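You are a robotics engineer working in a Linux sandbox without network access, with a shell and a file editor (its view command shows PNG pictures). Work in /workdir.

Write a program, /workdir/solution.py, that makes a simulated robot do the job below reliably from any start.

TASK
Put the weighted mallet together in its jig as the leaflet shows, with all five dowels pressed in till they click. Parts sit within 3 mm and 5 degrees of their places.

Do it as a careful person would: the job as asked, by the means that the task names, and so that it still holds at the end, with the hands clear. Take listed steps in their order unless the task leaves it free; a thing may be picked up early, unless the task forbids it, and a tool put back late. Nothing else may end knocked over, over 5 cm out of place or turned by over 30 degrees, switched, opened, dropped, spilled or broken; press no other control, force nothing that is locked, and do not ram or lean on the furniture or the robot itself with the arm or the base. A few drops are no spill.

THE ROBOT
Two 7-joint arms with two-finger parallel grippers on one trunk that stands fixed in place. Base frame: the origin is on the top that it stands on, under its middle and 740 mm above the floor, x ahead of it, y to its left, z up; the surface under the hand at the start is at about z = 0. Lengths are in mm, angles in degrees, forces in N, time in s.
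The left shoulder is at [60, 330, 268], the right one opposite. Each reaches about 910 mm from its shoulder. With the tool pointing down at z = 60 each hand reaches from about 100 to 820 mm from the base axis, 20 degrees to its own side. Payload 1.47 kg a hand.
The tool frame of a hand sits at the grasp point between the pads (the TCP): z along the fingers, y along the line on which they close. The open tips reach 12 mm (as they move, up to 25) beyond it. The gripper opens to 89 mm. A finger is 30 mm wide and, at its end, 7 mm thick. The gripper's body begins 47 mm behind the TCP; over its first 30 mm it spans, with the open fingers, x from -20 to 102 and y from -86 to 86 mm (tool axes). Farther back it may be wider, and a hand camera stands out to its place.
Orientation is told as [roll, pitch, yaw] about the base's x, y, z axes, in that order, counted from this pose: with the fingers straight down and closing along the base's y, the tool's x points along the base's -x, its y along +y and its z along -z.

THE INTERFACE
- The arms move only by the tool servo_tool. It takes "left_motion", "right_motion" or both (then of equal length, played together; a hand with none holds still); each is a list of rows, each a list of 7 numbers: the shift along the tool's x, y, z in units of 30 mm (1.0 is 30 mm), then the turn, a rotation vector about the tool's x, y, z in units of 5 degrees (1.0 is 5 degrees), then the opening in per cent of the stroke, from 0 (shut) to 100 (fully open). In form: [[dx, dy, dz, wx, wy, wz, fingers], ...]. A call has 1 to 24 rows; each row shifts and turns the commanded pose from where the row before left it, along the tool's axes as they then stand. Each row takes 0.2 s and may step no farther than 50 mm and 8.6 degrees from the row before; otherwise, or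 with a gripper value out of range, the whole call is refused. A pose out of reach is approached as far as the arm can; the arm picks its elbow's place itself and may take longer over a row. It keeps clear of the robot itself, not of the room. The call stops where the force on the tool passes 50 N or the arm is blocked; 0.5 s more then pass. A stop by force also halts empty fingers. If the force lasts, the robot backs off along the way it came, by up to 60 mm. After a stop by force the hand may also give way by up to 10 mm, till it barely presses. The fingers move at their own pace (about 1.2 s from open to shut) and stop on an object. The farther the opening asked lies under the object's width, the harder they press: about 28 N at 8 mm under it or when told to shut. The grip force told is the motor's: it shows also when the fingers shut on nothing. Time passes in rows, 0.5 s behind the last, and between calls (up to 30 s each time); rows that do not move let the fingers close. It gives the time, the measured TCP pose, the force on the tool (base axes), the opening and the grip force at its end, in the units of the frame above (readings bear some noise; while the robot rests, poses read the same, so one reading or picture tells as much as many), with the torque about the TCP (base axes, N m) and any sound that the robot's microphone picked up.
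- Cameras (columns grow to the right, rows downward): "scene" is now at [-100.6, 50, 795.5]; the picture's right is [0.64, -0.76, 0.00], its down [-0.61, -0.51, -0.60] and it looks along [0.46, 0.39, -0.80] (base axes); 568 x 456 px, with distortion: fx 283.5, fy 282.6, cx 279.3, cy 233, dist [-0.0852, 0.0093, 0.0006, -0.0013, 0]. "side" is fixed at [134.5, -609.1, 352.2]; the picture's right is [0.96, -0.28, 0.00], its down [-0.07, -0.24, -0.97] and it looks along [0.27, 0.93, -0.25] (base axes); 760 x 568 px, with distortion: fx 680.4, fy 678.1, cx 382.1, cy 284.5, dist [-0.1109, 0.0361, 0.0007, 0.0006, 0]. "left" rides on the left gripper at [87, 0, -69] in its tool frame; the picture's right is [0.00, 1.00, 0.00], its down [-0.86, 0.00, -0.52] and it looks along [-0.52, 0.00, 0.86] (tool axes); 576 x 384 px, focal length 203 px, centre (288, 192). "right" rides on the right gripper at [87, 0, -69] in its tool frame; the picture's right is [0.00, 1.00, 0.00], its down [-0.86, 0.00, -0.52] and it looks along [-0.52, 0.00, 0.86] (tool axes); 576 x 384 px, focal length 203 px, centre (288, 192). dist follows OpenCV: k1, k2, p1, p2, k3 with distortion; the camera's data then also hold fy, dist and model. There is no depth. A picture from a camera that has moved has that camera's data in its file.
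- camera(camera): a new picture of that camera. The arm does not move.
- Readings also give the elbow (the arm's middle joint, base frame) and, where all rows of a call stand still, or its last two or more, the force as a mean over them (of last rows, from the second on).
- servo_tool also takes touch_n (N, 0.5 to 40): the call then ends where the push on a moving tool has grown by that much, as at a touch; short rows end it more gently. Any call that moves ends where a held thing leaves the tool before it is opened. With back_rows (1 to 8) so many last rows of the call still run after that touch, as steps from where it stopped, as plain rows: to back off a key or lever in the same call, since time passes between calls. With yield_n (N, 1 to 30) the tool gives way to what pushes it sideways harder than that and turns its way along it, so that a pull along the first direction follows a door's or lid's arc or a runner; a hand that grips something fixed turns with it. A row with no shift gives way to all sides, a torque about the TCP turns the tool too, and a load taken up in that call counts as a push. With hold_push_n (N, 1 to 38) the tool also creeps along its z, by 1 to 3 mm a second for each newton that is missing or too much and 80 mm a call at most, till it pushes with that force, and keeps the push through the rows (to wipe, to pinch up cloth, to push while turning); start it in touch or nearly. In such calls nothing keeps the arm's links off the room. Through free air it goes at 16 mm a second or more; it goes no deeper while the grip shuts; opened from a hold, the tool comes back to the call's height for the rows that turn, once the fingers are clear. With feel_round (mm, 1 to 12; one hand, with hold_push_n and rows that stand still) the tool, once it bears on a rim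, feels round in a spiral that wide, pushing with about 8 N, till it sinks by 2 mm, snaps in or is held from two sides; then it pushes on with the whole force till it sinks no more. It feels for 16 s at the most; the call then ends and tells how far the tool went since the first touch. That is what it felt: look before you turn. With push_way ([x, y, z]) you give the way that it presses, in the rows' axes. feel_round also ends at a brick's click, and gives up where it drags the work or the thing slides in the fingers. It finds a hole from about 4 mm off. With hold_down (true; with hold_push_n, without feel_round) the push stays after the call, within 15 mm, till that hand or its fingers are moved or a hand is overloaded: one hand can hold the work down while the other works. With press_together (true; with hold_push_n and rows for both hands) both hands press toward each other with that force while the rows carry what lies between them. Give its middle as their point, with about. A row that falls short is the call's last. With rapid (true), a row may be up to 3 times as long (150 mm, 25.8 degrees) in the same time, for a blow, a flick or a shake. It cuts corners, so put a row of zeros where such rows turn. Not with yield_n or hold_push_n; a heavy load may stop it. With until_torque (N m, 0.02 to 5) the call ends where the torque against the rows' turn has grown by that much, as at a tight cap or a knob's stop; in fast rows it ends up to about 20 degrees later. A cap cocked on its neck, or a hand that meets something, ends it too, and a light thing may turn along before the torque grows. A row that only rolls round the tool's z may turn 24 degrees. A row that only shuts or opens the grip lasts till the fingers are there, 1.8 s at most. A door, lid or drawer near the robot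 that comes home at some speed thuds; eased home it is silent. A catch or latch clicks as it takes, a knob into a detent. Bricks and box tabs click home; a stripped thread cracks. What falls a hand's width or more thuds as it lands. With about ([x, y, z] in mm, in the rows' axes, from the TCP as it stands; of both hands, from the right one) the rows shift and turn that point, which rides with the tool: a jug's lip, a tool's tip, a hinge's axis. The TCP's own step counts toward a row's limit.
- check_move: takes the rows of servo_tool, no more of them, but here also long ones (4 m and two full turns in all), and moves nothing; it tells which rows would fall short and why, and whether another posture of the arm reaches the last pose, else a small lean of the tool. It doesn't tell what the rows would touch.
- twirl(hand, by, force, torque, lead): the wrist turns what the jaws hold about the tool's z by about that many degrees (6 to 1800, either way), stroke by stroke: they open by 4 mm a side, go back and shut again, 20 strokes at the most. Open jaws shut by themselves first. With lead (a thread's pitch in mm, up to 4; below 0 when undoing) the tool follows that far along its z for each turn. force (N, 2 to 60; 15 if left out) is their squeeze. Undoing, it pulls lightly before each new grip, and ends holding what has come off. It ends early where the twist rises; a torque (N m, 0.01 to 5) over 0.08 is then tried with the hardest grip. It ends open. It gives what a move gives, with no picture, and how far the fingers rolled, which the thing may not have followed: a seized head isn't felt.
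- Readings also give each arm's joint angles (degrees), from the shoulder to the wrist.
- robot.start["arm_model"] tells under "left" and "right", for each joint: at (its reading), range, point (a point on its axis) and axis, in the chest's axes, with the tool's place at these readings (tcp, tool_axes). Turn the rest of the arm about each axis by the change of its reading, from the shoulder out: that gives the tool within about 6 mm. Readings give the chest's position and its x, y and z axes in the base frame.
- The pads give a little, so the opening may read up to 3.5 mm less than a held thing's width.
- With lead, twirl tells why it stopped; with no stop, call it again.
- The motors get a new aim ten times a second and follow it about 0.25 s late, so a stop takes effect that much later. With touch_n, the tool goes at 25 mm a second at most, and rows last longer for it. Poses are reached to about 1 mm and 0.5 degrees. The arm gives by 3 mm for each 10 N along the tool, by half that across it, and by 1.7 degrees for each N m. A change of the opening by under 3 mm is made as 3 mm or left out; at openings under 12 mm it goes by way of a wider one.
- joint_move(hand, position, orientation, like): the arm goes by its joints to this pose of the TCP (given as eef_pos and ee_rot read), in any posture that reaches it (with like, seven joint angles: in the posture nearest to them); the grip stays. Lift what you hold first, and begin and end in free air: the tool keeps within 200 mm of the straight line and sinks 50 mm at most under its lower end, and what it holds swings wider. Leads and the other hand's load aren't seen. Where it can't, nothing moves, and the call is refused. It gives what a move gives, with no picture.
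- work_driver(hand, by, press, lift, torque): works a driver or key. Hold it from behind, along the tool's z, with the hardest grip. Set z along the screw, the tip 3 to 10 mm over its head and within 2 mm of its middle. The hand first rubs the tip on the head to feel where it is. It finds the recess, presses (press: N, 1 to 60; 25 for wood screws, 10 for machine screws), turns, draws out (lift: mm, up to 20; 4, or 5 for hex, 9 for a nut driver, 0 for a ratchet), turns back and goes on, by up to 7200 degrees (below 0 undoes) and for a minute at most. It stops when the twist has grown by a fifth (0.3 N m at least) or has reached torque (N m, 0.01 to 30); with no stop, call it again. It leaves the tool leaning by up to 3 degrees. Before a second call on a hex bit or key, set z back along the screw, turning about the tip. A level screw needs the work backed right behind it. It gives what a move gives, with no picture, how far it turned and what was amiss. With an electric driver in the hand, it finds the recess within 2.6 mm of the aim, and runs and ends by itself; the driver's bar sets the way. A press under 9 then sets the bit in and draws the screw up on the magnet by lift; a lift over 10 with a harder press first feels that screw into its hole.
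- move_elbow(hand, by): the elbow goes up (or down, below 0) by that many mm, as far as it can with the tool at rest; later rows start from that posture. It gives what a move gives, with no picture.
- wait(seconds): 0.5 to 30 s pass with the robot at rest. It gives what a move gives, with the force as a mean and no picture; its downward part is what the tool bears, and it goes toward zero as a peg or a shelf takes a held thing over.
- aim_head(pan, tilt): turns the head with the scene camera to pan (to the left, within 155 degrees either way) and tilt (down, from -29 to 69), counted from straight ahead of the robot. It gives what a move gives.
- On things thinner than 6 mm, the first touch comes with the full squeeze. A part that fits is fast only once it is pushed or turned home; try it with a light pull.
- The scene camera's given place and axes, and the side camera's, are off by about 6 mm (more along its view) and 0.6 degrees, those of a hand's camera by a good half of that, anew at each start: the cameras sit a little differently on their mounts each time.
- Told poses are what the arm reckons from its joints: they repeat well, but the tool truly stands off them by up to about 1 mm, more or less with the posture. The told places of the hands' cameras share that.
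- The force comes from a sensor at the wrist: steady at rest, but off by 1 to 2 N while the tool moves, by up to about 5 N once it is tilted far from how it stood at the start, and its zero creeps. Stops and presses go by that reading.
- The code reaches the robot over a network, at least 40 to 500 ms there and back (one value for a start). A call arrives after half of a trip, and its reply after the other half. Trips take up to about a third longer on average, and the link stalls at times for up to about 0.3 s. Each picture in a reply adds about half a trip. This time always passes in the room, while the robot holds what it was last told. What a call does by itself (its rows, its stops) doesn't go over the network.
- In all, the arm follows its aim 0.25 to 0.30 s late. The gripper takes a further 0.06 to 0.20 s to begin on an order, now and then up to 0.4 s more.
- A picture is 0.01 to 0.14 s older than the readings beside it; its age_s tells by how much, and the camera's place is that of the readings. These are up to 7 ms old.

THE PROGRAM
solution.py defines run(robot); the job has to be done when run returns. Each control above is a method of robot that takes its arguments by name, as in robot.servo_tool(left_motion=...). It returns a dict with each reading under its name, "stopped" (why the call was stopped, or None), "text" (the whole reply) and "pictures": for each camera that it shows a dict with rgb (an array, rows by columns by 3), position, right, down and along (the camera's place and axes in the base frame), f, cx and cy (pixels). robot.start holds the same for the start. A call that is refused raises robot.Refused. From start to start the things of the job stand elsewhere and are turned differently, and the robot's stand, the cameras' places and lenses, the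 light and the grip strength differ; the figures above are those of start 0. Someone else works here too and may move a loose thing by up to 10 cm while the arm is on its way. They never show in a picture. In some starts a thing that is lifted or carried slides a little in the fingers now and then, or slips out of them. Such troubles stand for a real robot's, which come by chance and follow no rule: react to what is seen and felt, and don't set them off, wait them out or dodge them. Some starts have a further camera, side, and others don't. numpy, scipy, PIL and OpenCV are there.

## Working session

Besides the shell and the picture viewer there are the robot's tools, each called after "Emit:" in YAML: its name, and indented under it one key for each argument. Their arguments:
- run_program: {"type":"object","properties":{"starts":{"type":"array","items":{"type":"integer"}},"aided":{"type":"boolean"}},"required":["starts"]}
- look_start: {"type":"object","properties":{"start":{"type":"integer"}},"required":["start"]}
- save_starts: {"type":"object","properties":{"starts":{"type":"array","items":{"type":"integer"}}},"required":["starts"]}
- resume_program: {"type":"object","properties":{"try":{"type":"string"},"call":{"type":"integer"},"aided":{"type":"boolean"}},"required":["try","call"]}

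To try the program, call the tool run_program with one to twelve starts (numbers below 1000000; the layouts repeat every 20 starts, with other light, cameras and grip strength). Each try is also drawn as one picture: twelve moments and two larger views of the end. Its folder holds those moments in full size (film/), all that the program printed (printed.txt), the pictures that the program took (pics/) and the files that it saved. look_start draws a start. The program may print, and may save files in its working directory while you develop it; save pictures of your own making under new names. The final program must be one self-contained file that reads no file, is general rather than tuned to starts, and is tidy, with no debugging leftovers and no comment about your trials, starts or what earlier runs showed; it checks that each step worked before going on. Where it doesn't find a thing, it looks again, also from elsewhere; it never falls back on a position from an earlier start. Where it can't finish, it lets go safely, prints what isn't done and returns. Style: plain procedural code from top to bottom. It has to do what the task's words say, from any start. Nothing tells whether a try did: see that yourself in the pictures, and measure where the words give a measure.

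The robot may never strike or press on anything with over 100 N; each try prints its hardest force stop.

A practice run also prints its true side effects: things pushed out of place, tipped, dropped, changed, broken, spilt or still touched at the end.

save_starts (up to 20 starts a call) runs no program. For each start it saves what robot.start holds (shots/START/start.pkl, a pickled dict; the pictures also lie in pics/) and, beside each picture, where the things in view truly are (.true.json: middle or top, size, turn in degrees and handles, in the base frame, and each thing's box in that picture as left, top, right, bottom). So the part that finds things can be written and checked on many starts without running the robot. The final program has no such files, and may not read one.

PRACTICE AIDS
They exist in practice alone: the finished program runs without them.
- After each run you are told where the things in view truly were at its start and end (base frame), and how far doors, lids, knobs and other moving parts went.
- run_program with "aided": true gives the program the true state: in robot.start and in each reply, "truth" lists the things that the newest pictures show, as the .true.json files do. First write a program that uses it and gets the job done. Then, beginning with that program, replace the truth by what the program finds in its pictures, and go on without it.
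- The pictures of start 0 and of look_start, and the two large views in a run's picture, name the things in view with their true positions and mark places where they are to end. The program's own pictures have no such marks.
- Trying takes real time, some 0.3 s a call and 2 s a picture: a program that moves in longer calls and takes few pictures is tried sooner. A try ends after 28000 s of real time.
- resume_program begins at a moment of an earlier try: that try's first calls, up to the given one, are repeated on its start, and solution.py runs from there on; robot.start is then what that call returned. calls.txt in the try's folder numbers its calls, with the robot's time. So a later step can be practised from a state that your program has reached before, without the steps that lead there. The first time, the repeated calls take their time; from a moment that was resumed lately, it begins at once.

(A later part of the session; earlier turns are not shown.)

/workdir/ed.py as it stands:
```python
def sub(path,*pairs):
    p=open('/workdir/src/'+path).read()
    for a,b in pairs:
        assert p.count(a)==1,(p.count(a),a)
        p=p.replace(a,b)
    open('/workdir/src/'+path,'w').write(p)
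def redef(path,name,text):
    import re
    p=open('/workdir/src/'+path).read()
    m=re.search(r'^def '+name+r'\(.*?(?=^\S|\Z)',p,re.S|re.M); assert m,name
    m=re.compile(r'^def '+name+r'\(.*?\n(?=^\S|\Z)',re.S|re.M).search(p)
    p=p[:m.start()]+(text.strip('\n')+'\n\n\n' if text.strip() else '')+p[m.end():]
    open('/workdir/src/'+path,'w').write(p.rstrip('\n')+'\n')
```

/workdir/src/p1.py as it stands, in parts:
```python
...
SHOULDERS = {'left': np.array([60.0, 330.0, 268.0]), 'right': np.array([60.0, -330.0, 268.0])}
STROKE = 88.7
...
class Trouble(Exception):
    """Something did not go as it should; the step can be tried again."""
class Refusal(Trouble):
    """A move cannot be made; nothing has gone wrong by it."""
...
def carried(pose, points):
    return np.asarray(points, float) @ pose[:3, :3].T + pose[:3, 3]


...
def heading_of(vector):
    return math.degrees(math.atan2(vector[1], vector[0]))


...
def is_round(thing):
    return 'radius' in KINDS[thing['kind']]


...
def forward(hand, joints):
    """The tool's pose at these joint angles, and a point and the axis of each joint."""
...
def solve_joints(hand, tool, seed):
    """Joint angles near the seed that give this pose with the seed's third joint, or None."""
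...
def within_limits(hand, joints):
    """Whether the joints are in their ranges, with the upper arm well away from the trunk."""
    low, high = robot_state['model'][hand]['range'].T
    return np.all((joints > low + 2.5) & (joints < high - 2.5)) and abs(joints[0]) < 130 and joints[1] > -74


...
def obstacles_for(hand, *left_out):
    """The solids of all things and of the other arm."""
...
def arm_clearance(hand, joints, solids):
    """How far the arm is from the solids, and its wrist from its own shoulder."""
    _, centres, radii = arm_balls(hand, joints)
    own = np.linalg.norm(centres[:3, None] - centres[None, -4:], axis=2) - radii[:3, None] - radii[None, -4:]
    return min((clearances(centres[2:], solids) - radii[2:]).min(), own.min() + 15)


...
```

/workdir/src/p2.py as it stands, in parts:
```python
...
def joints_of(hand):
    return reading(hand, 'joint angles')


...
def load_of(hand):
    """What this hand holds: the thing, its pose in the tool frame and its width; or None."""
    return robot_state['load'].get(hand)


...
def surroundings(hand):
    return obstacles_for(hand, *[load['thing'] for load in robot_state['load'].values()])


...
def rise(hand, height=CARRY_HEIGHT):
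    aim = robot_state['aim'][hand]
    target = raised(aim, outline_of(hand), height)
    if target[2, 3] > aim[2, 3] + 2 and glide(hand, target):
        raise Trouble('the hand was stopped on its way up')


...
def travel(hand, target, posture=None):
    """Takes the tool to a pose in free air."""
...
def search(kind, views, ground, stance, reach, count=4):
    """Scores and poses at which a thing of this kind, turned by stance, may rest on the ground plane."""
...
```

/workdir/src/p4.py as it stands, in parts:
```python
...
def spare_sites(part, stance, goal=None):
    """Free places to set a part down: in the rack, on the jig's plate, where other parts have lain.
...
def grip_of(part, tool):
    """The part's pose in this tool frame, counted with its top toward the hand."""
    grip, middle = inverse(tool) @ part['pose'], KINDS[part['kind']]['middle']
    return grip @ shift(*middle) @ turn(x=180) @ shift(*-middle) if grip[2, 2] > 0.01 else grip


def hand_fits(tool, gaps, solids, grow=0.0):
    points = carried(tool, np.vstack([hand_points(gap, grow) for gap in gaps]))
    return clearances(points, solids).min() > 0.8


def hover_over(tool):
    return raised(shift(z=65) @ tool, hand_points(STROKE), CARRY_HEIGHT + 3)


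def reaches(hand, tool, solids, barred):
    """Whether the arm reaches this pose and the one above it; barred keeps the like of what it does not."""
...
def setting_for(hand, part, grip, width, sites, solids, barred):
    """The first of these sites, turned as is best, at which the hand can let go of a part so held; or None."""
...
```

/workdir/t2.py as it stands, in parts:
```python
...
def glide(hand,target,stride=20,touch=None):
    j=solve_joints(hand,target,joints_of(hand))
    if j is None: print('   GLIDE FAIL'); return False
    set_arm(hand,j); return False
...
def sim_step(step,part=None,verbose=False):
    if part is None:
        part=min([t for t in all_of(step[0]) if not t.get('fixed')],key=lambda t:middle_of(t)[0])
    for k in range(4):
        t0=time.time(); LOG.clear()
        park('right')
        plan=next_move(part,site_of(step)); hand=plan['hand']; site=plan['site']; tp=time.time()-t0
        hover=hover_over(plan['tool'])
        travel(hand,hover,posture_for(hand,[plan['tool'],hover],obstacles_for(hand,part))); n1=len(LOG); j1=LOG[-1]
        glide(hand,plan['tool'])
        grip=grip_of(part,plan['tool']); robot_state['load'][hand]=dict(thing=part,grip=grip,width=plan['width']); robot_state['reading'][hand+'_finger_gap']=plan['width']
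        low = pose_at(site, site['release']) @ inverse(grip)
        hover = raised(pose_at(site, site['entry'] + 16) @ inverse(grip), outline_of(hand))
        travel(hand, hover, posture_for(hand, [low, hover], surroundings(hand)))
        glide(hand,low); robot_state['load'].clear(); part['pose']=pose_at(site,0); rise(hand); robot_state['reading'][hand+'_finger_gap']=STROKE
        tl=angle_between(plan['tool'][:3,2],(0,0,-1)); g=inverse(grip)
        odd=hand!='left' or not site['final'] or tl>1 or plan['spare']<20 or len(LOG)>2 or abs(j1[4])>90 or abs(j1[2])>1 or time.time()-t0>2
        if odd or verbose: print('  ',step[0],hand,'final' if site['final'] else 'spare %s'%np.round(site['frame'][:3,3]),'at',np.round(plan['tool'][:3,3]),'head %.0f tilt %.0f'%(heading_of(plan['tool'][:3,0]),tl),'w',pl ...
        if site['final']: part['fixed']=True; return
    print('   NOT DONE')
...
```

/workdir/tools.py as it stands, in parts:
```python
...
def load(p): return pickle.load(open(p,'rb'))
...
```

```bash
cd /workdir; cat pr.sh; for r in 008_start0 008_start1 008_start2 008_start5; do echo == $r; grep -n -B3 -A1 "Trying again" runs/$r/printed.txt | grep -v "^--" | grep -v "look [0-9]" | cut -c1-230 | head -50; done
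```

```text
#!/bin/sh
# compact log
grep -v -E '^    (look|jm)|^   scores' runs/$1/printed.txt | cut -c1-${2:-200}
== 008_start0
129-  confirm True [0.79, 0.24, 0.0] dowel [451.9, 112.0, 31.0] yaw 0.2 tilt 0.0 | err [-0.1, -0.0, 0.0] ttilt 0
130-  pick left final head 0 tilt 0 w 10+20 tcp [0.0, 0.0, 58.0]
131:Trying again, as the dowel slipped out of the fingers.
132-  seek dowel [451.2, 110.5, 103.6] yaw 0.1 tilt 0.3 | err [-0.8, -1.5, 72.6] ttilt 0 [433s]
194-  settled 0.13 (3 views) dowel [339.3, 59.5, 20.3] yaw -175.3 tilt 90.3 | err [-112.7, -52.5, -10.7] ttilt 0
195-  seated 0.04
196:Trying again, as the dowel was not found.
197-  seek dowel [451.2, 110.5, 103.6] yaw 0.1 tilt 0.3 | err [-0.8, -1.5, 72.6] ttilt 0 [658s]
236-  confirm True [0.48, 0.28, 0.21] dowel [259.0, 259.0, 26.1] yaw -88.6 tilt 94.5 | err [-187.0, -32.0, -11.9] ttilt 0
237-  pick left spare [308.0, 111.0, 4.0] head -88 tilt 40 w 10+20 tcp [-24.6, 0.0, 11.0]
238-    servo [260.7, 246.5, 54.6] aim [260.3, 245.5, 52.4] F [-0.3, -1.3, 1.3] gap 29.9  stopped in row 12 (left hand): the force on the tool changed by as muc
239:Trying again, as the fingers met something on their way down to the dowel.
241-  confirm True [0.67, 0.32, 0.18] dowel [259.3, 260.4, 26.1] yaw -89.6 tilt 94.5 | err [-186.7, -30.6, -11.9] ttilt 0
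242-  pick left spare [308.0, 111.0, 4.0] head 91 tilt 40 w 10+20 tcp [-24.6, 0.0, 11.0]
243-    servo [260.4, 245.8, 54.6] aim [260.2, 246.0, 51.6] F [-0.2, -1.3, 1.0] gap 30.3  stopped in row 12 (left hand): the force on the tool changed by as muc
244:Trying again, as the fingers met something on their way down to the dowel.
246-  confirm True [0.45, 0.23, 0.23] dowel [259.3, 260.5, 26.1] yaw -89.1 tilt 94.5 | err [-186.7, -30.5, -11.9] ttilt 0
247-  pick left spare [308.0, 111.0, 4.0] head -89 tilt 30 w 10+20 tcp [-25.4, 0.0, 12.4]
248-    servo [260.4, 247.6, 55.0] aim [260.0, 248.0, 52.6] F [-0.1, -1.1, 0.6] gap 29.9  stopped in row 12 (left hand): the force on the tool changed by as muc
249:Trying again, as the fingers met something on their way down to the dowel.
251-  confirm True [0.51, 0.22, 0.2] dowel [259.0, 260.5, 26.1] yaw -88.4 tilt 94.5 | err [-187.0, -30.5, -11.9] ttilt 0
252-  pick left spare [308.0, 111.0, 4.0] head -88 tilt 50 w 10+20 tcp [-22.9, 0.0, 9.9]
253-    servo [261.2, 244.9, 53.5] aim [260.6, 245.2, 50.6] F [0.1, -1.4, 0.9] gap 29.9  stopped in row 12 (left hand): the force on the tool changed by as muc
254:Trying again, as the fingers met something on their way down to the dowel.
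256-  confirm True [0.61, 0.43, 0.05] dowel [258.9, 260.6, 26.1] yaw -88.9 tilt 94.5 | err [-187.1, -30.4, -11.9] ttilt 0
257-  pick left spare [308.0, 111.0, 4.0] head 92 tilt 30 w 10+20 tcp [-25.4, 0.0, 12.4]
258-    servo [261.2, 247.6, 55.0] aim [260.4, 248.0, 52.2] F [-0.1, -0.9, 1.1] gap 29.6  stopped in row 12 (left hand): the force on the tool changed by as muc
259:Trying again, as the fingers met something on their way down to the dowel.
261-  confirm True [0.69, 0.39, 0.18] dowel [259.0, 260.4, 26.1] yaw -89.1 tilt 94.5 | err [-187.0, -30.6, -11.9] ttilt 0
262-  pick left spare [308.0, 111.0, 4.0] head 91 tilt 50 w 10+20 tcp [-22.9, 0.0, 9.9]
263-    servo [261.3, 245.6, 53.2] aim [260.3, 245.4, 50.0] F [0.0, -1.3, 0.9] gap 30.3  stopped in row 12 (left hand): the force on the tool changed by as muc
264:Trying again, as the fingers met something on their way down to the dowel.
266-  confirm True [0.52, 0.27, 0.18] dowel [259.1, 260.4, 26.1] yaw -88.0 tilt 94.5 | err [-186.9, -30.6, -11.9] ttilt 0
267-  pick left spare [308.0, 111.0, 4.0] head -87 tilt 40 w 10+12 tcp [-24.6, 0.0, 2.1]
268-    servo [261.1, 237.7, 54.8] aim [260.7, 237.6, 52.7] F [-0.1, -1.2, 0.6] gap 22.1  stopped in row 12 (left hand): the force on the tool changed by as muc
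269:Trying again, as the fingers met something on their way down to the dowel.
271-  confirm True [0.69, 0.29, 0.29] dowel [259.2, 260.2, 26.1] yaw -89.6 tilt 94.5 | err [-186.8, -30.8, -11.9] ttilt 0
272-  pick left spare [308.0, 111.0, 4.0] head 91 tilt 40 w 10+12 tcp [-26.3, 0.0, 2.1]
273:Trying again, as the fingers did not close on the dowel.
275-  confirm True [0.5, 0.19, 0.16] dowel [259.2, 260.3, 26.1] yaw -88.9 tilt 94.5 | err [-186.8, -30.7, -11.9] ttilt 0
276-  pick left spare [308.0, 111.0, 4.0] head -88 tilt 30 w 10+12 tcp [-27.1, 0.0, 3.5]
277:Trying again, as the fingers did not close on the dowel.
278-    jm left [260.0, 236.0, 122.0] like [53.0, -4.0, 0.0, 147.0, -27.0, 82.0, -20.0] got [45.0, -4.0, 8.0, 148.0, -26.0, 82.0, -20.0] 
280-  confirm True [0.41, 0.28, 0.23] dowel [259.2, 260.3, 26.1] yaw -89.2 tilt 94.5 | err [-186.8, -30.7, -11.9] ttilt 0
281-  pick left spare [308.0, 111.0, 4.0] head -89 tilt 50 w 10+12 tcp [-24.6, 0.0, 1.0]
282-    servo [260.5, 237.3, 53.5] aim [260.2, 236.8, 52.8] F [0.0, -0.7, 1.2] gap 22.1  stopped in row 12 (left hand): the force on the tool changed by as muc
283:Trying again, as the fingers did not close on the dowel.
284-Giving up, as the dowel could not be put in its place. Not in place: dowel, handle, block, block, weight, weight, red cheek
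== 008_start1
144-  confirm True [0.72, 0.68, 0.58] handle [347.8, 282.4, 11.0] yaw -0.8 tilt 0.0 | err [-0.2, 0.4, 0.0] dyaw 0.2 ttilt 0
145-  pick left final head -1 tilt 0 w 32+20 tcp [-88.0, 0.0, 31.6]
146:Trying again, as the handle slipped out of the fingers.
147-  seek handle [348.2, 281.8, 86.0] yaw -0.9 tilt 0.2 | err [0.2, -0.2, 75.0] dyaw 0.1 ttilt 0 [411s]
205-  confirm True [0.72, 0.68, 0.1] weight [366.1, -155.2, 10.5] yaw 0.3 tilt 0.0 | err [0.1, -0.2, -0.5] ttilt 0
206-  pick left final head 0 tilt 0 w 20+20 tcp [0.0, 0.0, 34.1]
207:Trying again, as the fingers did not close on the weight.
209-  confirm False [0.24, 0.1, 0.05] weight [366.1, -155.2, 10.5] yaw 0.3 tilt 0.0 | err [-2.9, -64.2, -0.5] ttilt 0
210:Trying again, as the weight is not where it was.
211-  seek weight [366.1, -155.2, 10.5] yaw 0.3 tilt 0.0 | err [-2.9, -64.2, -0.5] ttilt 0 [568s]
== 008_start2
184-  pick left final head 0 tilt 0 w 20+20 tcp [0.0, 0.0, 34.1]
185-    jm left [429.0, 96.0, 181.0] like [-18.0, -13.0, 34.0, 146.0, -106.0, -16.0, -115.0] got [-17.0, -13.0, 33.0, 146.0, -106.0, -16.0, -115.0] 
186-    REFUSED joint_move was refused: it found no way there; nothing moved [-17.0, -13.0, 33.0, 146.0, -106.0, -16.0, -115.0] -> [-13.0, -7.0, 17.0, 142.0, -53.0, 13.0, -62.0] [558.0, 286.0, 199.0]
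187:Trying again, as joint_move was refused: it found no way there; nothing moved.
188-    REFUSED joint_move was refused: it found no way there; nothing moved [-17.0, -13.0, 33.0, 146.0, -106.0, -16.0, -115.0] -> [-5.0, -19.0, 17.0, 153.0, -53.0, 14.0, -54.0] [494.0, 243.0, 196.0]
189:Trying again, as joint_move was refused: it found no way there; nothing moved.
190-    servo [430.9, 96.3, 34.2] aim [429.3, 96.3, 28.9] F [-1.1, 0.3, 0.3] gap 19.6  stopped in row 3 (left hand): the force on the tool changed by as much
220-  lowered True height -0.2 (release 0.0, entry 0.0)
222-  confirm False [0.17, 0.0, 0.0] weight [354.0, 295.7, 26.0] yaw 90.0 tilt 90.0 | err [5.0, -1.3, 0.0] ttilt 90
223:Trying again, as the weight is not where it was.
224-  seek weight [354.0, 295.7, 26.0] yaw 90.0 tilt 90.0 | err [5.0, -1.3, 0.0] ttilt 90 [802s]
285-  settled 0.18 (3 views) weight [348.7, 296.1, 27.9] yaw -1.1 tilt 11.6 | err [-0.3, -0.9, 1.9] ttilt 90
286-  seated 0.01
287:Trying again, as the weight was not found.
288-  seek weight [354.0, 295.7, 26.0] yaw 90.0 tilt 90.0 | err [5.0, -1.3, 0.0] ttilt 90 [1027s]
349-  settled 0.19 (3 views) weight [349.0, 297.0, 28.1] yaw 0.5 tilt 10.2 | err [-0.0, -0.0, 2.1] ttilt 90
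350-  seated 0.01
351:Trying again, as the weight was not found.
352-  seek weight [354.0, 295.7, 26.0] yaw 90.0 tilt 90.0 | err [5.0, -1.3, 0.0] ttilt 90 [1258s]
== 008_start5
36-  pick left final head -54 tilt 10 w 58+20 tcp [0.0, -1.1, 29.4]
37-    jm left [405.0, 374.0, 134.0] like [15.0, -10.0, 0.0, 150.0, 130.0, -24.0, 131.0] got [12.0, -9.0, 2.0, 149.0, 131.0, -24.0, 131.0] 
38-    REFUSED joint_move was refused: it found no way there; nothing moved [12.0, -9.0, 2.0, 149.0, 131.0, -24.0, 131.0] -> [21.0, -5.0, 1.0, 145.0, 73.0, 6.0, 119.0] [522.0, 193.0, 168.0]
39:Trying again, as joint_move was refused: it found no way there; nothing moved.
40-    REFUSED joint_move was refused: it found no way there; nothing moved [12.0, -9.0, 2.0, 149.0, 131.0, -24.0, 131.0] -> [22.0, -9.0, 1.0, 148.0, 90.0, 1.0, 98.0] [503.0, 222.0, 170.0]
41:Trying again, as joint_move was refused: it found no way there; nothing moved.
42-    servo [406.2, 374.2, 49.5] aim [405.1, 374.2, 45.6] F [-0.3, -0.2, -0.1] gap 58.0  stopped in row 6 (left hand): the force on the tool changed by as much
72-  seated 0.07
73:Trying again, as the marked cheek was not found.
74-  seek marked cheek [414.8, 376.2, 31.0] yaw -20.9 tilt 24.1 | err [4.8, 0.2, 7.0] dyaw -6.9 ttilt 21 [211s]
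103-  seated 0.06
104:Trying again, as the marked cheek was not found.
105-  seek marked cheek [414.8, 376.2, 31.0] yaw -20.9 tilt 24.1 | err [4.8, 0.2, 7.0] dyaw -6.9 ttilt 21 [327s]
```

View /workdir/v/lay.png

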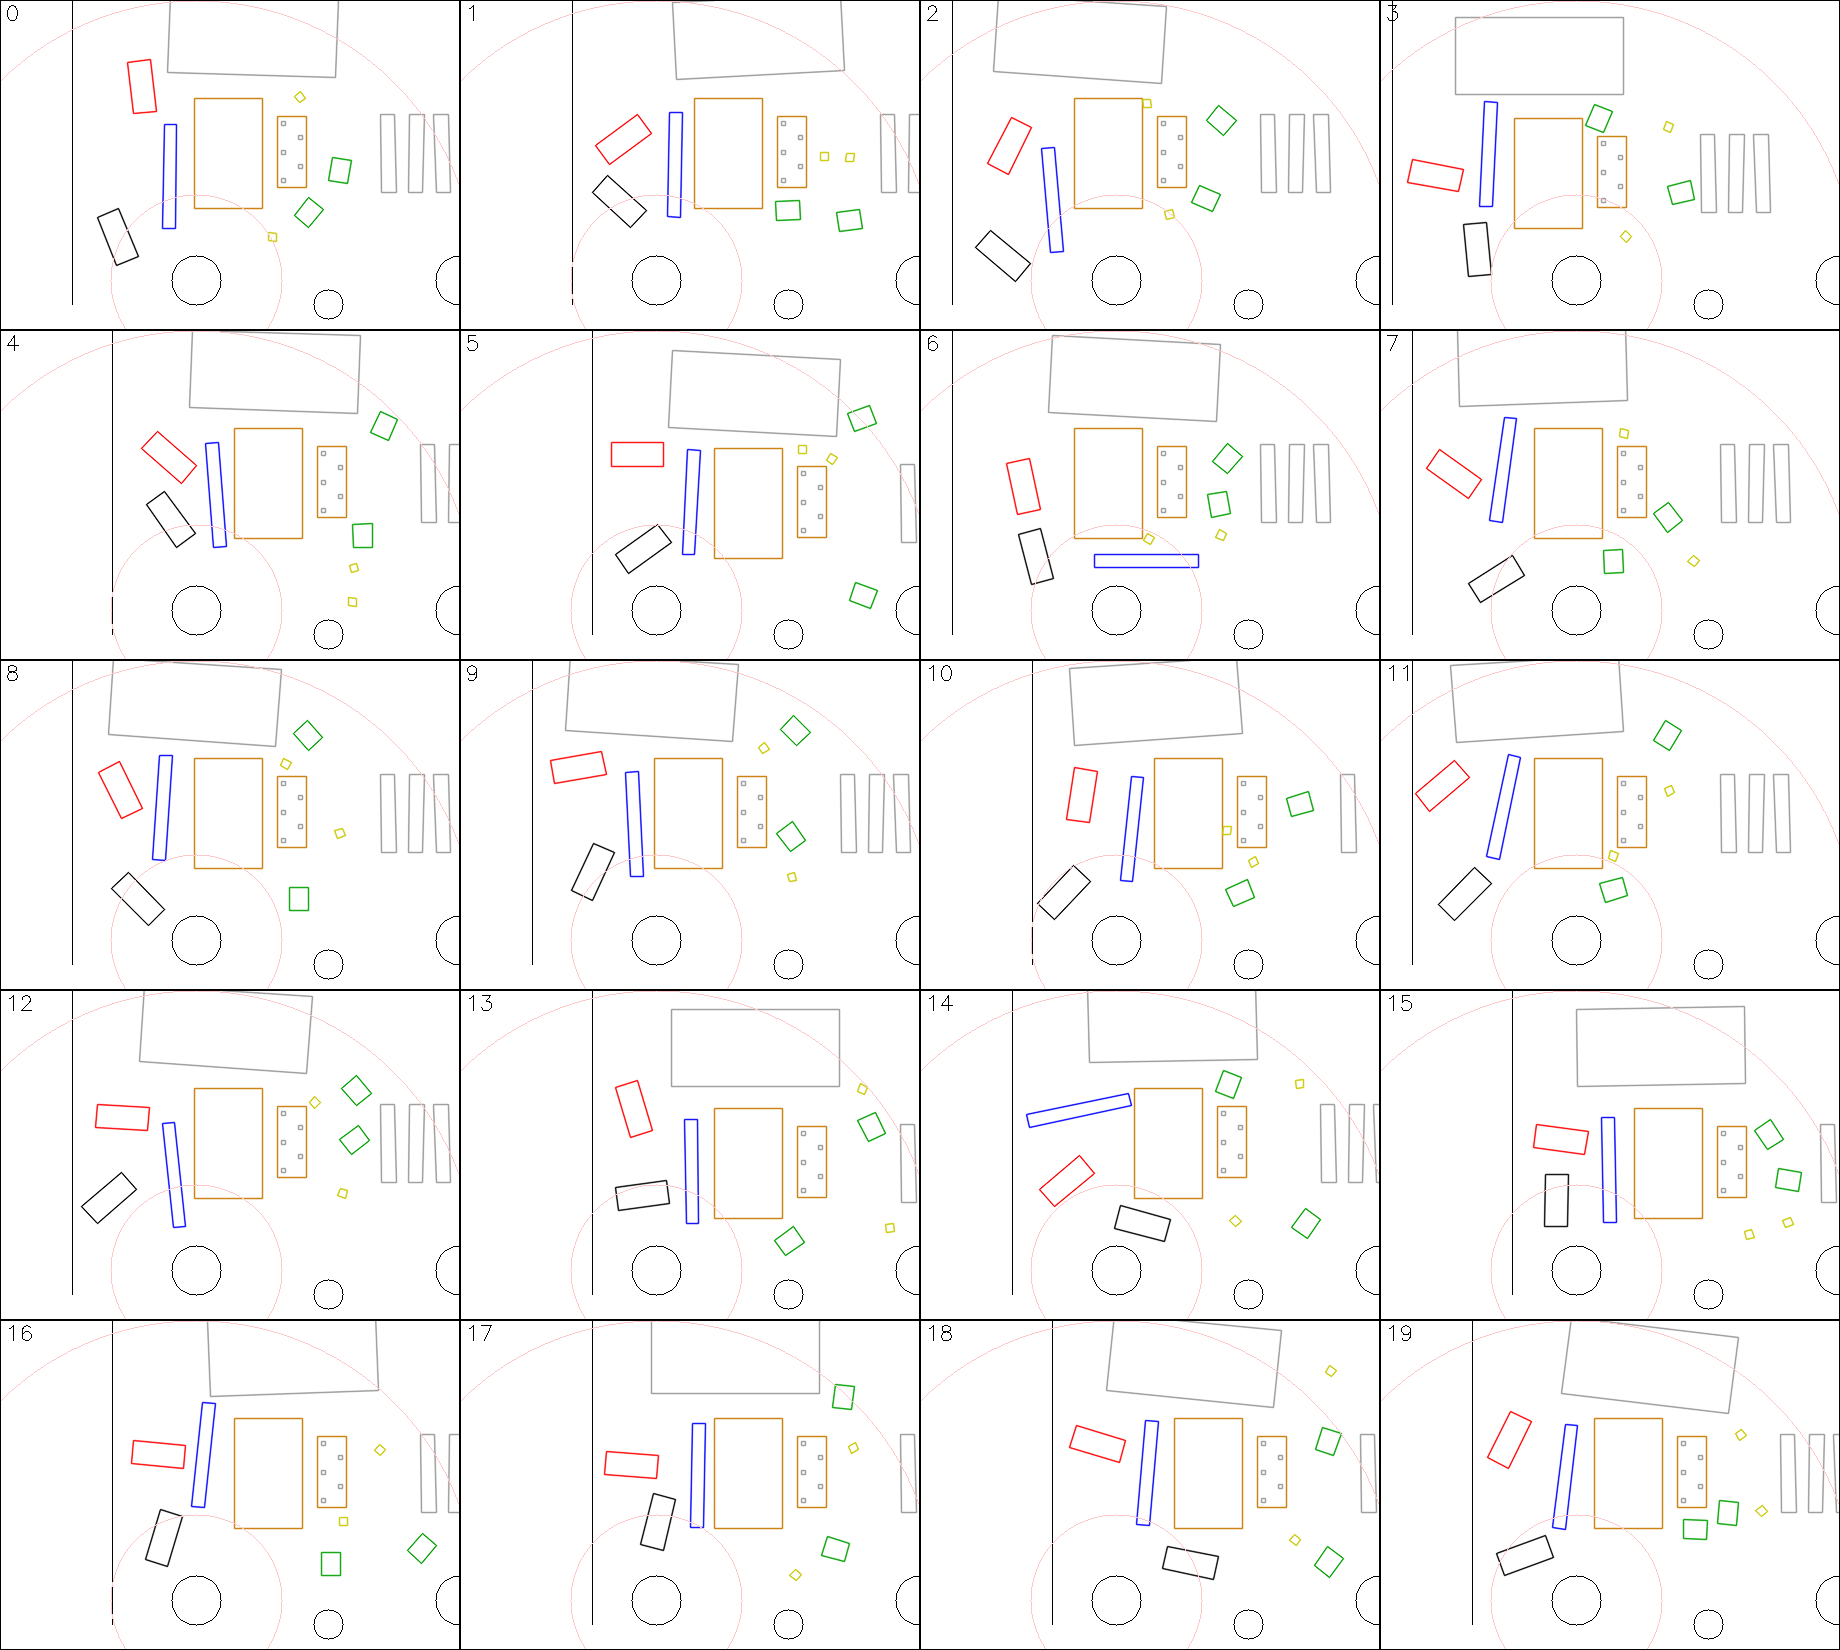

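```bash
cd /workdir; cat ed.py; cat > e1.py <<'E'
from ed import sub, redef
redef('p1','posture_for','''def side_of(joints):
    """Whether the wrist is upright (0) or turned over to one side (1 or -1). A held thing bars a change of that."""
    return int(np.sign(joints[4])) if abs(joints[4]) > 90 else 0


def posture_for(hand, tools, solids, wrist):
    """Joint angles for the last of these poses, in a posture that reaches all of them safely; or None."""
    reach = max(np.linalg.norm(carried(tool, (0, 0, -247)) - SHOULDERS[hand]) for tool in tools)
    if reach > 700:
        return None
    side = -1 if hand == 'left' else 1
    bearing = heading_of(carried(tools[0], (0, 0, -247)) - SHOULDERS[hand])
    roll = side * (bearing - heading_of(tools[0][:3, 1]) - 90)
    for swivel in (25, -25, 0, 50, -50, 75, -75) if wrist else (0, 20, -20, 40, -40, 60, -60, 80, -80):
        joints = np.array([side * bearing - swivel, -10, swivel, 135, 0, 50, roll], float)
        if wrist:
            joints += (0, -10, 0, 20, 180, -90, 180)
        for tool in tools:
            joints = solve_joints(hand, tool, joints)
            if (joints is None or side_of(joints) != wrist or abs(abs(joints[4]) - 90) < 8
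                    or arm_clearance(hand, joints, solids) < 25):
                break
        else:
            return joints
    return None
''')
sub('p2','''        if (within_limits(hand, node) and forward(hand, node)[0][2, 2] < -0.4
''','''        if load_of(hand) and (side_of(node) != side_of(start) or abs(abs(node[4]) - 90) < 8):
            continue
        if (within_limits(hand, node) and forward(hand, node)[0][2, 2] < -0.4
''')
sub('p2','''def travel(hand, target, posture=None):
    """Takes the tool to a pose in free air."""
    rise(hand)
    if posture is None:
        posture = posture_for(hand, [target], surroundings(hand))
    if posture is None:
        raise Trouble('a place is out of reach')
''','''def travel(hand, target, posture):
    """Takes the tool to a pose in free air."""
    if posture is None:
        raise Refusal('a place is out of reach')
    rise(hand)
''')
sub('p2','posture = posture_for(hand, [target], surroundings(hand))\n        if posture is not None:','posture = posture_for(hand, [target], surroundings(hand), 0)\n        if posture is not None:')
sub('p3','posture_for(hand, [tool], solids, may_flip=False)','posture_for(hand, [tool], solids, 0)')
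redef('p4','reaches','''def reaches(hand, tool, solids, wrist, barred):
    """Whether the arm reaches this pose and the one above it; barred keeps the like of what it does not."""
    key = (wrist, *np.round(tool[:3, 3] / 50), *np.round(tool[:3, :2].ravel() * 8))
    hover = hover_over(tool)
    if (key not in barred and hand_fits(hover, [STROKE], solids, 8)
            and posture_for(hand, [tool, hover], solids, wrist) is not None):
        return True
    barred.add(key)
    return False
''')
sub('p4','def setting_for(hand, part, grip, width, sites, solids, barred):','def setting_for(hand, part, grip, width, sites, solids, wrist, barred):')
sub('p4','and reaches(hand, tool, solids, barred)):\n                return turned','and reaches(hand, tool, solids, wrist, barred)):\n                return turned')
sub('p4','''    options = [(hold[0] + extra, number, spare, grow) for number, hold in enumerate(holds)
               for extra, spare, grow in ((0, 20, 4), (1, 12, 3), (3, 8, 1.5), (6, 5, 0))]
    ruled_out = set()
    for _, number, spare, grow in sorted(options):
        _, tool, width = holds[number]
        if number in ruled_out:
            continue
        ruled_out.add(number)
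        grip = grip_of(part, tool)
        key = tuple(np.round(grip[:3, 2 if is_round(part) else 0:] * 5).ravel())
        if settings.get(key, True) is None or not hand_fits(tool, [width + 5], near):
            continue
        if not hand_fits(tool, [width + spare, width], near, grow) or not hand_fits(tool, [width + spare], own):
            ruled_out.remove(number)
        elif reaches(hand, tool, solids, barred):
            settings[key] = setting_for(hand, part, grip, width, sites, solids, barred)
            if settings[key]:
                return dict(hand=hand, tool=tool, width=width, spare=spare, site=settings[key])
    return None
''','''    options = [(hold[0] + extra + 3 * abs(wrist), number, wrist, spare, grow) for number, hold in enumerate(holds)
               for wrist in (0, 1, -1) for extra, spare, grow in ((0, 20, 4), (1, 12, 3), (3, 8, 1.5), (6, 5, 0))]
    ruled_out = set()
    for _, number, wrist, spare, grow in sorted(options):
        _, tool, width = holds[number]
        if (number, wrist) in ruled_out:
            continue
        ruled_out.add((number, wrist))
        grip = grip_of(part, tool)
        key = (wrist, *np.round(grip[:3, 2 if is_round(part) else 0:] * 5).ravel())
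        if settings.get(key, True) is None:
            continue
        if not hand_fits(tool, [width + 5], near):
            ruled_out.update({(number, 0), (number, 1), (number, -1)})
        elif not hand_fits(tool, [width + spare, width], near, grow) or not hand_fits(tool, [width + spare], own):
            ruled_out.remove((number, wrist))
        elif reaches(hand, tool, solids, wrist, barred):
            settings[key] = setting_for(hand, part, grip, width, sites, solids, wrist, barred)
            if settings[key]:
                return dict(hand=hand, tool=tool, wrist=wrist, width=width, spare=spare, site=settings[key])
    return None
''')
sub('p4','''        if (view and view['hand'] == hand and np.linalg.norm(hover[:3, 3] - view['tool'][:3, 3]) < 12
''','''        if (view and view['hand'] == hand and side_of(joints_of(hand)) == plan['wrist']
                and np.linalg.norm(hover[:3, 3] - view['tool'][:3, 3]) < 12
''')
sub('p4',"posture_for(hand, [plan['tool'], hover], obstacles_for(hand, part)))","posture_for(hand, [plan['tool'], hover], obstacles_for(hand, part), plan['wrist']))")
sub('p4',"posture_for(hand, [low, hover], surroundings(hand)))","posture_for(hand, [low, hover], surroundings(hand), side_of(joints_of(hand))))")
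sub('p4',"    travel('left', above)\n","    travel('left', above, posture_for('left', [target, above], surroundings('left'), 0))\n")
sub('p4',"            site = setting_for(hand, part, grip, load['width'], spare_sites(part, stance), surroundings(hand), set())\n","            site = setting_for(hand, part, grip, load['width'], spare_sites(part, stance), surroundings(hand),\n                               side_of(joints_of(hand)), set())\n")
E
python e1.py
sed -i "s/posture_for(hand,\[plan\['tool'\],hover\],obstacles_for(hand,part))/posture_for(hand,[plan['tool'],hover],obstacles_for(hand,part),plan['wrist'])/; s/posture_for(hand, \[low, hover\], surroundings(hand))/posture_for(hand, [low, hover], surroundings(hand), side_of(joints_of(hand)))/" t2.py
sed -i "s/'ways',n1,len(LOG)-n1,j1,/'ways',n1,len(LOG)-n1,j1,LOG[-1],/; s/odd=hand!='left' or .*/odd=hand!='left' or not site['final'] or tl>1 or plan['spare']<12 or len(LOG)>7 or abs(j1[4])>90 or time.time()-t0>4/" t2.py
(python t2.py 0 1 2 3 4 5 6 7 8 9 > /tmp/a.txt 2>&1 &  python t2.py 10 11 12 13 14 15 16 17 18 19 > /tmp/b.txt 2>&1; wait); cat /tmp/a.txt /tmp/b.txt | grep -v park | tail -n +14 | sed 's/  */ /g' | cut -c1-260
```

```text
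def sub(path,*pairs):
    p=open('/workdir/src/'+path).read()
    for a,b in pairs:
        assert p.count(a)==1,(p.count(a),a)
        p=p.replace(a,b)
    open('/workdir/src/'+path,'w').write(p)
def redef(path,name,text):
    import re
    p=open('/workdir/src/'+path).read()
    m=re.search(r'^def '+name+r'\(.*?(?=^\S|\Z)',p,re.S|re.M); assert m,name
    m=re.compile(r'^def '+name+r'\(.*?\n(?=^\S|\Z)',re.S|re.M).search(p)
    p=p[:m.start()]+(text.strip('\n')+'\n\n\n' if text.strip() else '')+p[m.end():]
    open('/workdir/src/'+path,'w').write(p.rstrip('\n')+'\n')
 File "/workdir/t2.py", line 57, in <module>
 for step in STEPS: sim_step(step,verbose=s==0)
 ~~~~~~~~^^^^^^^^^^^^^^^^^^^
 File "/workdir/t2.py", line 39, in sim_step
 travel(hand,hover,posture_for(hand,[plan['tool'],hover],obstacles_for(hand,part),plan['wrist'])); n1=len(LOG); j1=LOG[-1]
 ~~~~^^^^^^^^^
KeyError: 'wrist'Traceback (most recent call last):
  File "/workdir/e1.py", line 2, in <module>
    redef('p1','posture_for','''def side_of(joints):
    ~~~~~^^^^^^^^^^^^^^^^^^^^^^^^^^^^^^^^^^^^^^^^^^^
        """Whether the wrist is upright (0) or turned over to one side (1 or -1). A held thing bars a change of that."""
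        ^^^^^^^^^^^^^^^^^^^^^^^^^^^^^^^^^^^^^^^^^^^^^^^^^^^^^^^^^^^^^^^^^^^^^^^^^^^^^^^^^^^^^^^^^^^^^^^^^^^^^^^^^^^^^^^^
    ...<22 lines>...
        return None
        ^^^^^^^^^^^
    ''')
    ^^^^
  File "/workdir/ed.py", line 9, in redef
    p=open('/workdir/src/'+path).read()
      ~~~~^^^^^^^^^^^^^^^^^^^^^^
FileNotFoundError: [Errno 2] No such file or directory: '/workdir/src/p1'
```

```bash
cd /workdir; cat > ed.py <<'E'
import re
def _p(path): return '/workdir/src/'+(path if path.endswith('.py') else path+'.py')
def sub(path,a,b):
    p=open(_p(path)).read()
    assert p.count(a)==1,(p.count(a),a)
    open(_p(path),'w').write(p.replace(a,b))
def redef(path,name,text):
    p=open(_p(path)).read()
    m=re.compile(r'^def '+name+r'\(.*?\n(?=^\S|\Z)',re.S|re.M).search(p); assert m,name
    p=p[:m.start()]+(text.strip('\n')+'\n\n\n' if text.strip() else '')+p[m.end():]
    open(_p(path),'w').write(p.rstrip('\n')+'\n')
E
git init -q . 2>/dev/null; git add src/*.py >/dev/null 2>&1; git -c user.name=a -c user.email=a@b commit -qm base; python e1.py
(python t2.py 0 1 2 3 4 5 6 7 8 9 > /tmp/a.txt 2>&1 &  python t2.py 10 11 12 13 14 15 16 17 18 19 > /tmp/b.txt 2>&1; wait); cat /tmp/a.txt /tmp/b.txt | grep -v -E "park|views" | tail -n +14 | sed 's/  */ /g; s/tcp in part \[[^]]*\]//' | cut -c1-230
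```

```text
layout 1
layout 2
layout 3
 weight left final at [169. 205. 34.] head 0 tilt 0 w 20 spare 20  put head 11 ways 3 4 [118, -33, -50, 161, 145, -47, -81] [-57, 24, 50, 115, 156, -51, -163] t 7.7 8.2
layout 4
 weight left final at [ 87. -59. 39.] head 15 tilt 10 w 20 spare 20  put head 1 ways 4 2 [98, 23, -25, 113, -154, -50, -108] [47, 46, -50, 88, -144, -74, 170] t 7.5 13.2
 weight left final at [165. -65. 34.] head 0 tilt 0 w 20 spare 20  put head -2 ways 2 1 [94, 27, -25, 105, -165, -50, -118] [45, 36, -25, 89, -163, -59, -167] t 3.9 4.5
layout 5
 marked cheek left final at [214. 361. 29.] head -54 tilt 10 w 58 spare 20  put head 90 ways 4 2 [5, -12, 0, 156, 169, -43, 139] [-10, 31, 50, 107, 160, -48, -42] t 2.8 3.3
 block left spare [330. 242. 0.] at [ 97. -188. 30.] head 70 tilt 0 w 48 spare 20  put head -0 ways 4 3 [22, 57, 80, 111, -61, 71, -166] [0, -28, 20, 163, 13, 45, 8] t 37.0 46.2
 block left final at [ 537. -185. 30.] head -159 tilt 10 w 58 spare 12  put head 90 ways 3 3 [50, 53, 0, 60, -11, 64, -105] [35, 2, 0, 137, 14, 36, 114] t 0.7 7.6
 red cheek left final at [449. 375. 26.] head -90 tilt 10 w 58 spare 20  put head 90 ways 4 2 [1, 23, 0, 111, 166, -48, 101] [-10, 31, 50, 107, 159, -47, -42] t 2.5 7.6
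layout 6
 handle left final at [183. 261. 32.] head -90 tilt 0 w 32 spare 20  put head 180 ways 3 3 [-6, -25, 25, 163, -164, -41, 95] [40, 13, -50, 127, -166, -46, -19] t 0.6 4.4
 weight left final at [238. 245. 39.] head -90 tilt 10 w 20 spare 20  put head -1 ways 2 2 [51, -47, -20, 173, -26, 61, -38] [-8, 5, 0, 129, -2, 57, -8] t 8.5 9.1
layout 7
 GLIDE FAIL
 block left final at [181. 236. 28.] head -88 tilt 0 w 58 spare 20  put head 90 ways 3 3 [111, -40, -50, 165, 141, -50, -172] [-27, 27, 25, 105, 166, -52, -86] t 1.5 2.4
layout 8
 marked cheek left final at [163. 475. 29.] head 44 tilt 10 w 58 spare 20  put head 90 ways 1 2 [-69, -47, 20, 174, 14, 62, -20] [7, -1, 0, 140, 15, 41, 86] t 1.1 1.4
layout 9
layout 10
 marked cheek left spare [355. 150. 16.] at [181. 458. 28.] head -44 tilt 25 w 58 spare 20  put head -0 ways 5 4 [16, -3, -25, 155, 151, -48, 151] [-10, 44, 50, 100, 162, -72, -134] t 4.6 9.6
 block left final at [178. 19. 30.] head 24 tilt 10 w 58 spare 20  put head 90 ways 1 1 [65, -13, 0, 155, 16, 40, 76] [15, 1, 0, 138, 15, 40, 94] t 0.6 0.8
 weight left final at [334. 50. 41.] head 75 tilt 10 w 20 spare 20  put head 4 ways 1 1 [49, 0, 0, 138, -11, 48, 132] [30, 2, 0, 136, -10, 34, 42] t 2.5 2.8
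layout 11
 block left final at [186. 236. 28.] head 16 tilt 0 w 58 spare 20  put head 90 ways 3 3 [108, -37, -50, 164, 142, -49, -72] [-27, 26, 25, 105, 166, -52, -86] t 0.8 1.3
 red cheek left final at [447. 663. 26.] head -50 tilt 10 w 58 spare 20  put head 90 ways 1 1 [-37, 18, 0, 117, -14, 47, -78] [-7, 0, 0, 139, 14, 44, 72] t 0.1 0.5
layout 12
layout 13
 GLIDE FAIL
 marked cheek left final at [247. 363. 29.] head -82 tilt 10 w 58 spare 20  put head 90 ways 4 2 [-21, -11, 25, 153, 172, -39, 108] [-10, 31, 50, 107, 160, -48, -42] t 2.3 2.8
 block left final at [132. -4. 28.] head 36 tilt 0 w 58 spare 20  put head 90 ways 4 2 [99, 16, -25, 122, -170, -44, -76] [47, 25, -25, 107, -167, -51, -74] t 0.5 6.5
 weight left final at [ 168. -256. 39.] head 0 tilt 10 w 20 spare 20  put head 7 ways 2 2 [76, 33, 0, 92, 11, 58, 70] [25, 2, 0, 132, 7, 54, 28] t 5.2 5.4
layout 14
 marked cheek left final at [165. 223. 27.] head 75 tilt 0 w 58 spare 20  put head 90 ways 5 3 [120, -41, -50, 166, 140, -52, 1] [6, 32, 25, 96, 164, -55, -53] t 3.2 6.4
layout 15
 marked cheek left final at [235. 378. 29.] head -1 tilt 10 w 58 spare 20  put head 90 ways 1 2 [-13, -44, 0, 174, -3, 60, -12] [30, -1, 0, 141, 15, 36, 108] t 0.7 2.9
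 weight left final at [ 149. -103. 34.] head 0 tilt 0 w 20 spare 20  put head -2 ways 3 2 [61, 33, 25, 96, 163, -54, -88] [9, 25, 25, 106, 167, -52, -142] t 5.4 6.0
layout 16
 marked cheek left final at [237. 403. 29.] head -17 tilt 10 w 58 spare 20  put head 90 ways 1 2 [-17, -42, 0, 173, -7, 57, -30] [18, 2, 0, 137, 15, 39, 96] t 2.4 2.7
 block left final at [151. -7. 28.] head 90 tilt 0 w 58 spare 20  put head 90 ways 3 2 [96, 17, -25, 120, -170, -45, -26] [37, 30, -25, 100, -165, -54, -84] t 1.2 1.8
layout 17
 weight left final at [123. -19. 34.] head 0 tilt 0 w 20 spare 20  put head 9 ways 4 2 [100, 18, -25, 119, -169, -45, -111] [42, 33, -25, 94, -164, -57, -159] t 4.4 9.1
 red cheek left final at [396. 369. 26.] head 86 tilt 10 w 58 spare 20  put head 90 ways 1 2 [-2, -13, 0, 155, -16, 38, 97] [35, 14, 0, 119, -10, 53, 132] t 1.5 1.7
layout 18
 GLIDE FAIL
 marked cheek left final at [153. 142. 29.] head 78 tilt 10 w 58 spare 20  put head 90 ways 4 2 [22, 1, 50, 143, 172, -45, -24] [20, 43, 25, 82, 154, -68, -38] t 3.9 4.6
 weight left spare [355. 46. 16.] at [ 628. -206. 35.] head -15 tilt 25 w 20 spare 20  put head 18 ways 3 3 [46, 58, 0, 57, -18, 45, 42] [53, -5, 0, 146, -41, 38, 103] t 57.0 58.6
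 red cheek left final at [450. 377. 26.] head -107 tilt 10 w 58 spare 20  put head 90 ways 2 2 [49, 1, -60, 139, 14, 46, -128] [33, 12, 0, 122, -11, 52, 130] t 0.5 1.4
layout 19
 marked cheek left final at [171. 457. 29.] head -70 tilt 10 w 58 spare 20  put head 90 ways 4 2 [4, -22, -25, 163, 150, -42, 114] [-24, 34, 50, 104, 160, -51, -58] t 4.1 7.1bash: git: command not found
```

```bash
cd /workdir; mkdir -p bak; cp -r src bak/src_a; python - <<'E'
from ed import sub, redef
sub('p1','''            if (joints is None or side_of(joints) != wrist or abs(abs(joints[4]) - 90) < 8
                    or arm_clearance(hand, joints, solids) < 25):
''','''            if joints is None or not keeps_side(joints, wrist) or arm_clearance(hand, joints, solids) < 25:
''')
sub('p1','''def posture_for(''','''def keeps_side(joints, wrist):
    return 98 < wrist * joints[4] < 168 if wrist else abs(joints[4]) < 82


def posture_for(''')
sub('p2',"(side_of(node) != side_of(start) or abs(abs(node[4]) - 90) < 8)","not keeps_side(node, side_of(start))")
sub('p1','(25, -25, 0, 50, -50, 75, -75)','(25, -25, 0, 40, -40, 55, -55, 75, -75)')
E
sed -i "s/print('   GLIDE FAIL')/print('   GLIDE FAIL',np.round(joints_of(hand)),np.round(target[:3,3]),np.round(tool_of(hand)[:3,3]))/" t2.py
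(python t2.py 7 13 5 > /tmp/a.txt 2>&1 &  python t2.py 4 14 17 19 > /tmp/b.txt 2>&1; wait); cat /tmp/a.txt /tmp/b.txt | grep -v -E "park|views" | sed 's/  */ /g; s/tcp in part \[[^]]*\]//' | cut -c1-230; python sh.py 008_start2 78,80,81,82 2 2>&1 | tail -3; cat sh.py
```

```text
layout 7
 GLIDE FAIL [-29. -34. -60. 177. -56. 36. -92.] [137. 528. 109.] [137. 528. 27.]
 block left final at [181. 236. 28.] head -88 tilt 0 w 58 spare 20  put head 90 ways 3 4 [121, -50, -55, 167, 133, -58, -160] [-27, 27, 25, 105, 166, -52, -86] t 1.8 2.8
layout 13
 marked cheek left final at [247. 363. 29.] head -82 tilt 10 w 58 spare 20  put head 90 ways 4 2 [7, -10, 0, 153, 165, -40, 117] [-3, 28, 40, 107, 168, -47, -50] t 2.3 2.8
 block left final at [132. -4. 28.] head 36 tilt 0 w 58 spare 20  put head 90 ways 4 2 [111, 18, -40, 122, -164, -45, -83] [47, 25, -25, 107, -167, -51, -74] t 0.8 5.7
 weight left final at [ 168. -256. 39.] head 0 tilt 10 w 20 spare 20  put head 7 ways 2 2 [76, 33, 0, 92, 11, 58, 70] [25, 2, 0, 132, 7, 54, 28] t 6.8 7.1
layout 5
 marked cheek left final at [201. 378. 29.] head -54 tilt 10 w 58 spare 20  put head 90 ways 4 2 [-1, -15, 0, 159, 168, -42, 135] [0, 30, 40, 104, 166, -47, -46] t 4.6 5.3
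 block left spare [330. 242. 0.] at [ 97. -188. 30.] head 70 tilt 0 w 48 spare 20  put head -0 ways 3 4 [22, 57, 80, 111, -61, 71, -166] [0, -28, 20, 163, 13, 45, 8] t 39.5 45.5
 block left final at [ 537. -185. 30.] head -159 tilt 10 w 58 spare 12  put head 90 ways 3 3 [50, 53, 0, 60, -11, 64, -105] [35, 2, 0, 137, 14, 36, 114] t 0.4 8.0
 red cheek left final at [449. 375. 26.] head -90 tilt 10 w 58 spare 20  put head 90 ways 4 2 [1, 23, 0, 111, 166, -48, 101] [-3, 28, 40, 107, 167, -46, -49] t 2.6 6.7
layout 4
 weight left final at [ 87. -59. 39.] head 15 tilt 10 w 20 spare 20  put head 1 ways 4 2 [98, 23, -25, 113, -154, -50, -108] [49, 49, -55, 88, -140, -76, 167] t 12.3 23.8
 weight left final at [165. -65. 34.] head 0 tilt 0 w 20 spare 20  put head -2 ways 2 1 [94, 27, -25, 105, -165, -50, -118] [45, 36, -25, 89, -163, -59, -167] t 5.4 6.2
layout 14
 marked cheek left final at [170. 242. 29.] head 75 tilt 10 w 58 spare 20  put head 90 ways 4 2 [86, -17, -25, 160, 160, -45, -27] [10, 35, 25, 94, 154, -62, -45] t 6.3 6.8
layout 17
 weight left final at [123. -19. 34.] head 0 tilt 0 w 20 spare 20  put head 9 ways 4 2 [112, 20, -40, 119, -162, -46, -118] [42, 33, -25, 94, -164, -57, -159] t 4.9 7.5
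 red cheek left final at [396. 369. 26.] head 86 tilt 10 w 58 spare 20  put head 90 ways 1 2 [-2, -13, 0, 155, -16, 38, 97] [35, 14, 0, 119, -10, 53, 132] t 1.4 1.6
layout 19
 marked cheek left final at [171. 457. 29.] head -70 tilt 10 w 58 spare 20  put head 90 ways 4 2 [4, -22, -25, 163, 150, -42, 114] [-18, 31, 40, 103, 167, -50, -65] t 5.1 9.4
    a=sys.argv; run=glob.glob(f'runs/{int(a[1]):03d}_*')[0]
                                      ~~~^^^^^^
ValueError: invalid literal for int() with base 10: '008_start2'
exec(open('/workdir/dev.py').read())
# sh.py run n,n,n [cols] [crop x0,x1,y0,y1] [scale] [marks]
import glob
a=sys.argv; run=glob.glob(f'runs/{int(a[1]):03d}_*')[0]
show([f'{run}/v{int(n):03d}.pkl' for n in a[2].split(',')],'v/a.png',int(a[3]) if len(a)>3 else 2,tuple(map(int,a[4].split(','))) if len(a)>4 and a[4]!='-' else None,int(a[5]) if len(a)>5 else 1,len(a)<7)
```

```bash
cd /workdir; sed -i "s|run=glob.glob(f'runs/{int(a\[1\]):03d}_\*')\[0\]|run=f'runs/{a[1]}' if '_' in a[1] else glob.glob(f'runs/{int(a[1]):03d}_*')[0]|" sh.py; sed -n 215,250p runs/008_start2/printed.txt | cut -c1-170; python sh.py 008_start2 77,78,79,80 2 150,430,60,280 2 no
```

```text
    look 58 aim_at [762s]
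  grip 0.60 d [-0.1, 0.1, -0.9] rot [0.0, -0.0, 0.0] reg [-0.2, -0.4, -0.5] weight [354.8, 295.1, 34.1] yaw -72.4 tilt 90.2 | err [-2.2, -0.9, -1.9] ttilt 92
    look 59 aim_at [766s]
  grip 0.61 d [0.2, -0.0, -0.4] rot [-0.0, -0.0, 0.0] reg [-0.3, -0.5, -0.5] weight [353.6, 295.5, 33.2] yaw 132.3 tilt 89.8 | err [-2.4, -0.5, -0.8] ttilt 91
    servo [343.4, 296.9, 49.9] aim [342.6, 296.9, 47.3] F [-0.5, 0.2, 1.0] gap 21.1  stopped in row 6 (left hand): the force on the tool changed by as much
  lowered True height -0.2 (release 0.0, entry 0.0)
    look 60 line_up_over [802s]
  confirm False [0.17, 0.0, 0.0] weight [354.0, 295.7, 26.0] yaw 90.0 tilt 90.0 | err [5.0, -1.3, 0.0] ttilt 90
Trying again, as the weight is not where it was.
  seek weight [354.0, 295.7, 26.0] yaw 90.0 tilt 90.0 | err [5.0, -1.3, 0.0] ttilt 90 [802s]
    look 61 look_at [807s]
    look 62 look_at [812s]
    look 63 look_at [817s]
  settled 0.20 (3 views) weight [348.9, 297.0, 27.8] yaw 0.8 tilt 11.0 | err [-0.1, -0.0, 1.8] ttilt 90
  settled 0.00 (3 views) weight [349.3, 296.7, 20.1] yaw -6.4 tilt 88.5 | err [0.3, -0.3, -5.9] ttilt 90
  settled 0.00 (3 views) weight [347.1, 308.7, 14.7] yaw 0.0 tilt 31.2 | err [-1.9, 11.7, -11.3] ttilt 90
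  settled 0.00 (3 views) weight [349.4, 296.7, 18.9] yaw 12.1 tilt 83.4 | err [0.4, -0.3, -7.1] ttilt 90
  seated 0.01
    look 64 look_at [826s]
    look 65 look_at [830s]
    look 66 look_at [835s]
  settled 0.20 (3 views) weight [349.1, 296.2, 28.5] yaw 0.9 tilt 10.2 | err [0.1, -0.8, 2.5] ttilt 90
  seated 0.02
    look 67 look_at [842s]
    look 68 look_at [847s]
    look 69 look_at [852s]
  settled 0.19 (3 views) weight [349.0, 296.4, 28.0] yaw -0.1 tilt 9.7 | err [0.0, -0.6, 2.0] ttilt 90
  seated 0.02
    look 70 look_at [860s]
    look 71 look_at [866s]
    look 72 look_at [870s]
    look 73 look_at [875s]
    look 74 look_at [881s]
    look 75 look_at [887s]
  settled 0.19 (15 views) weight [349.1, 296.6, 27.3] yaw 0.2 tilt 9.5 | err [0.1, -0.4, 1.3] ttilt 90
  settled 0.00 (15 views) weight [348.6, 296.5, 19.7] yaw 177.1 tilt 95.6 | err [-0.4, -0.5, -6.3] ttilt 90
```

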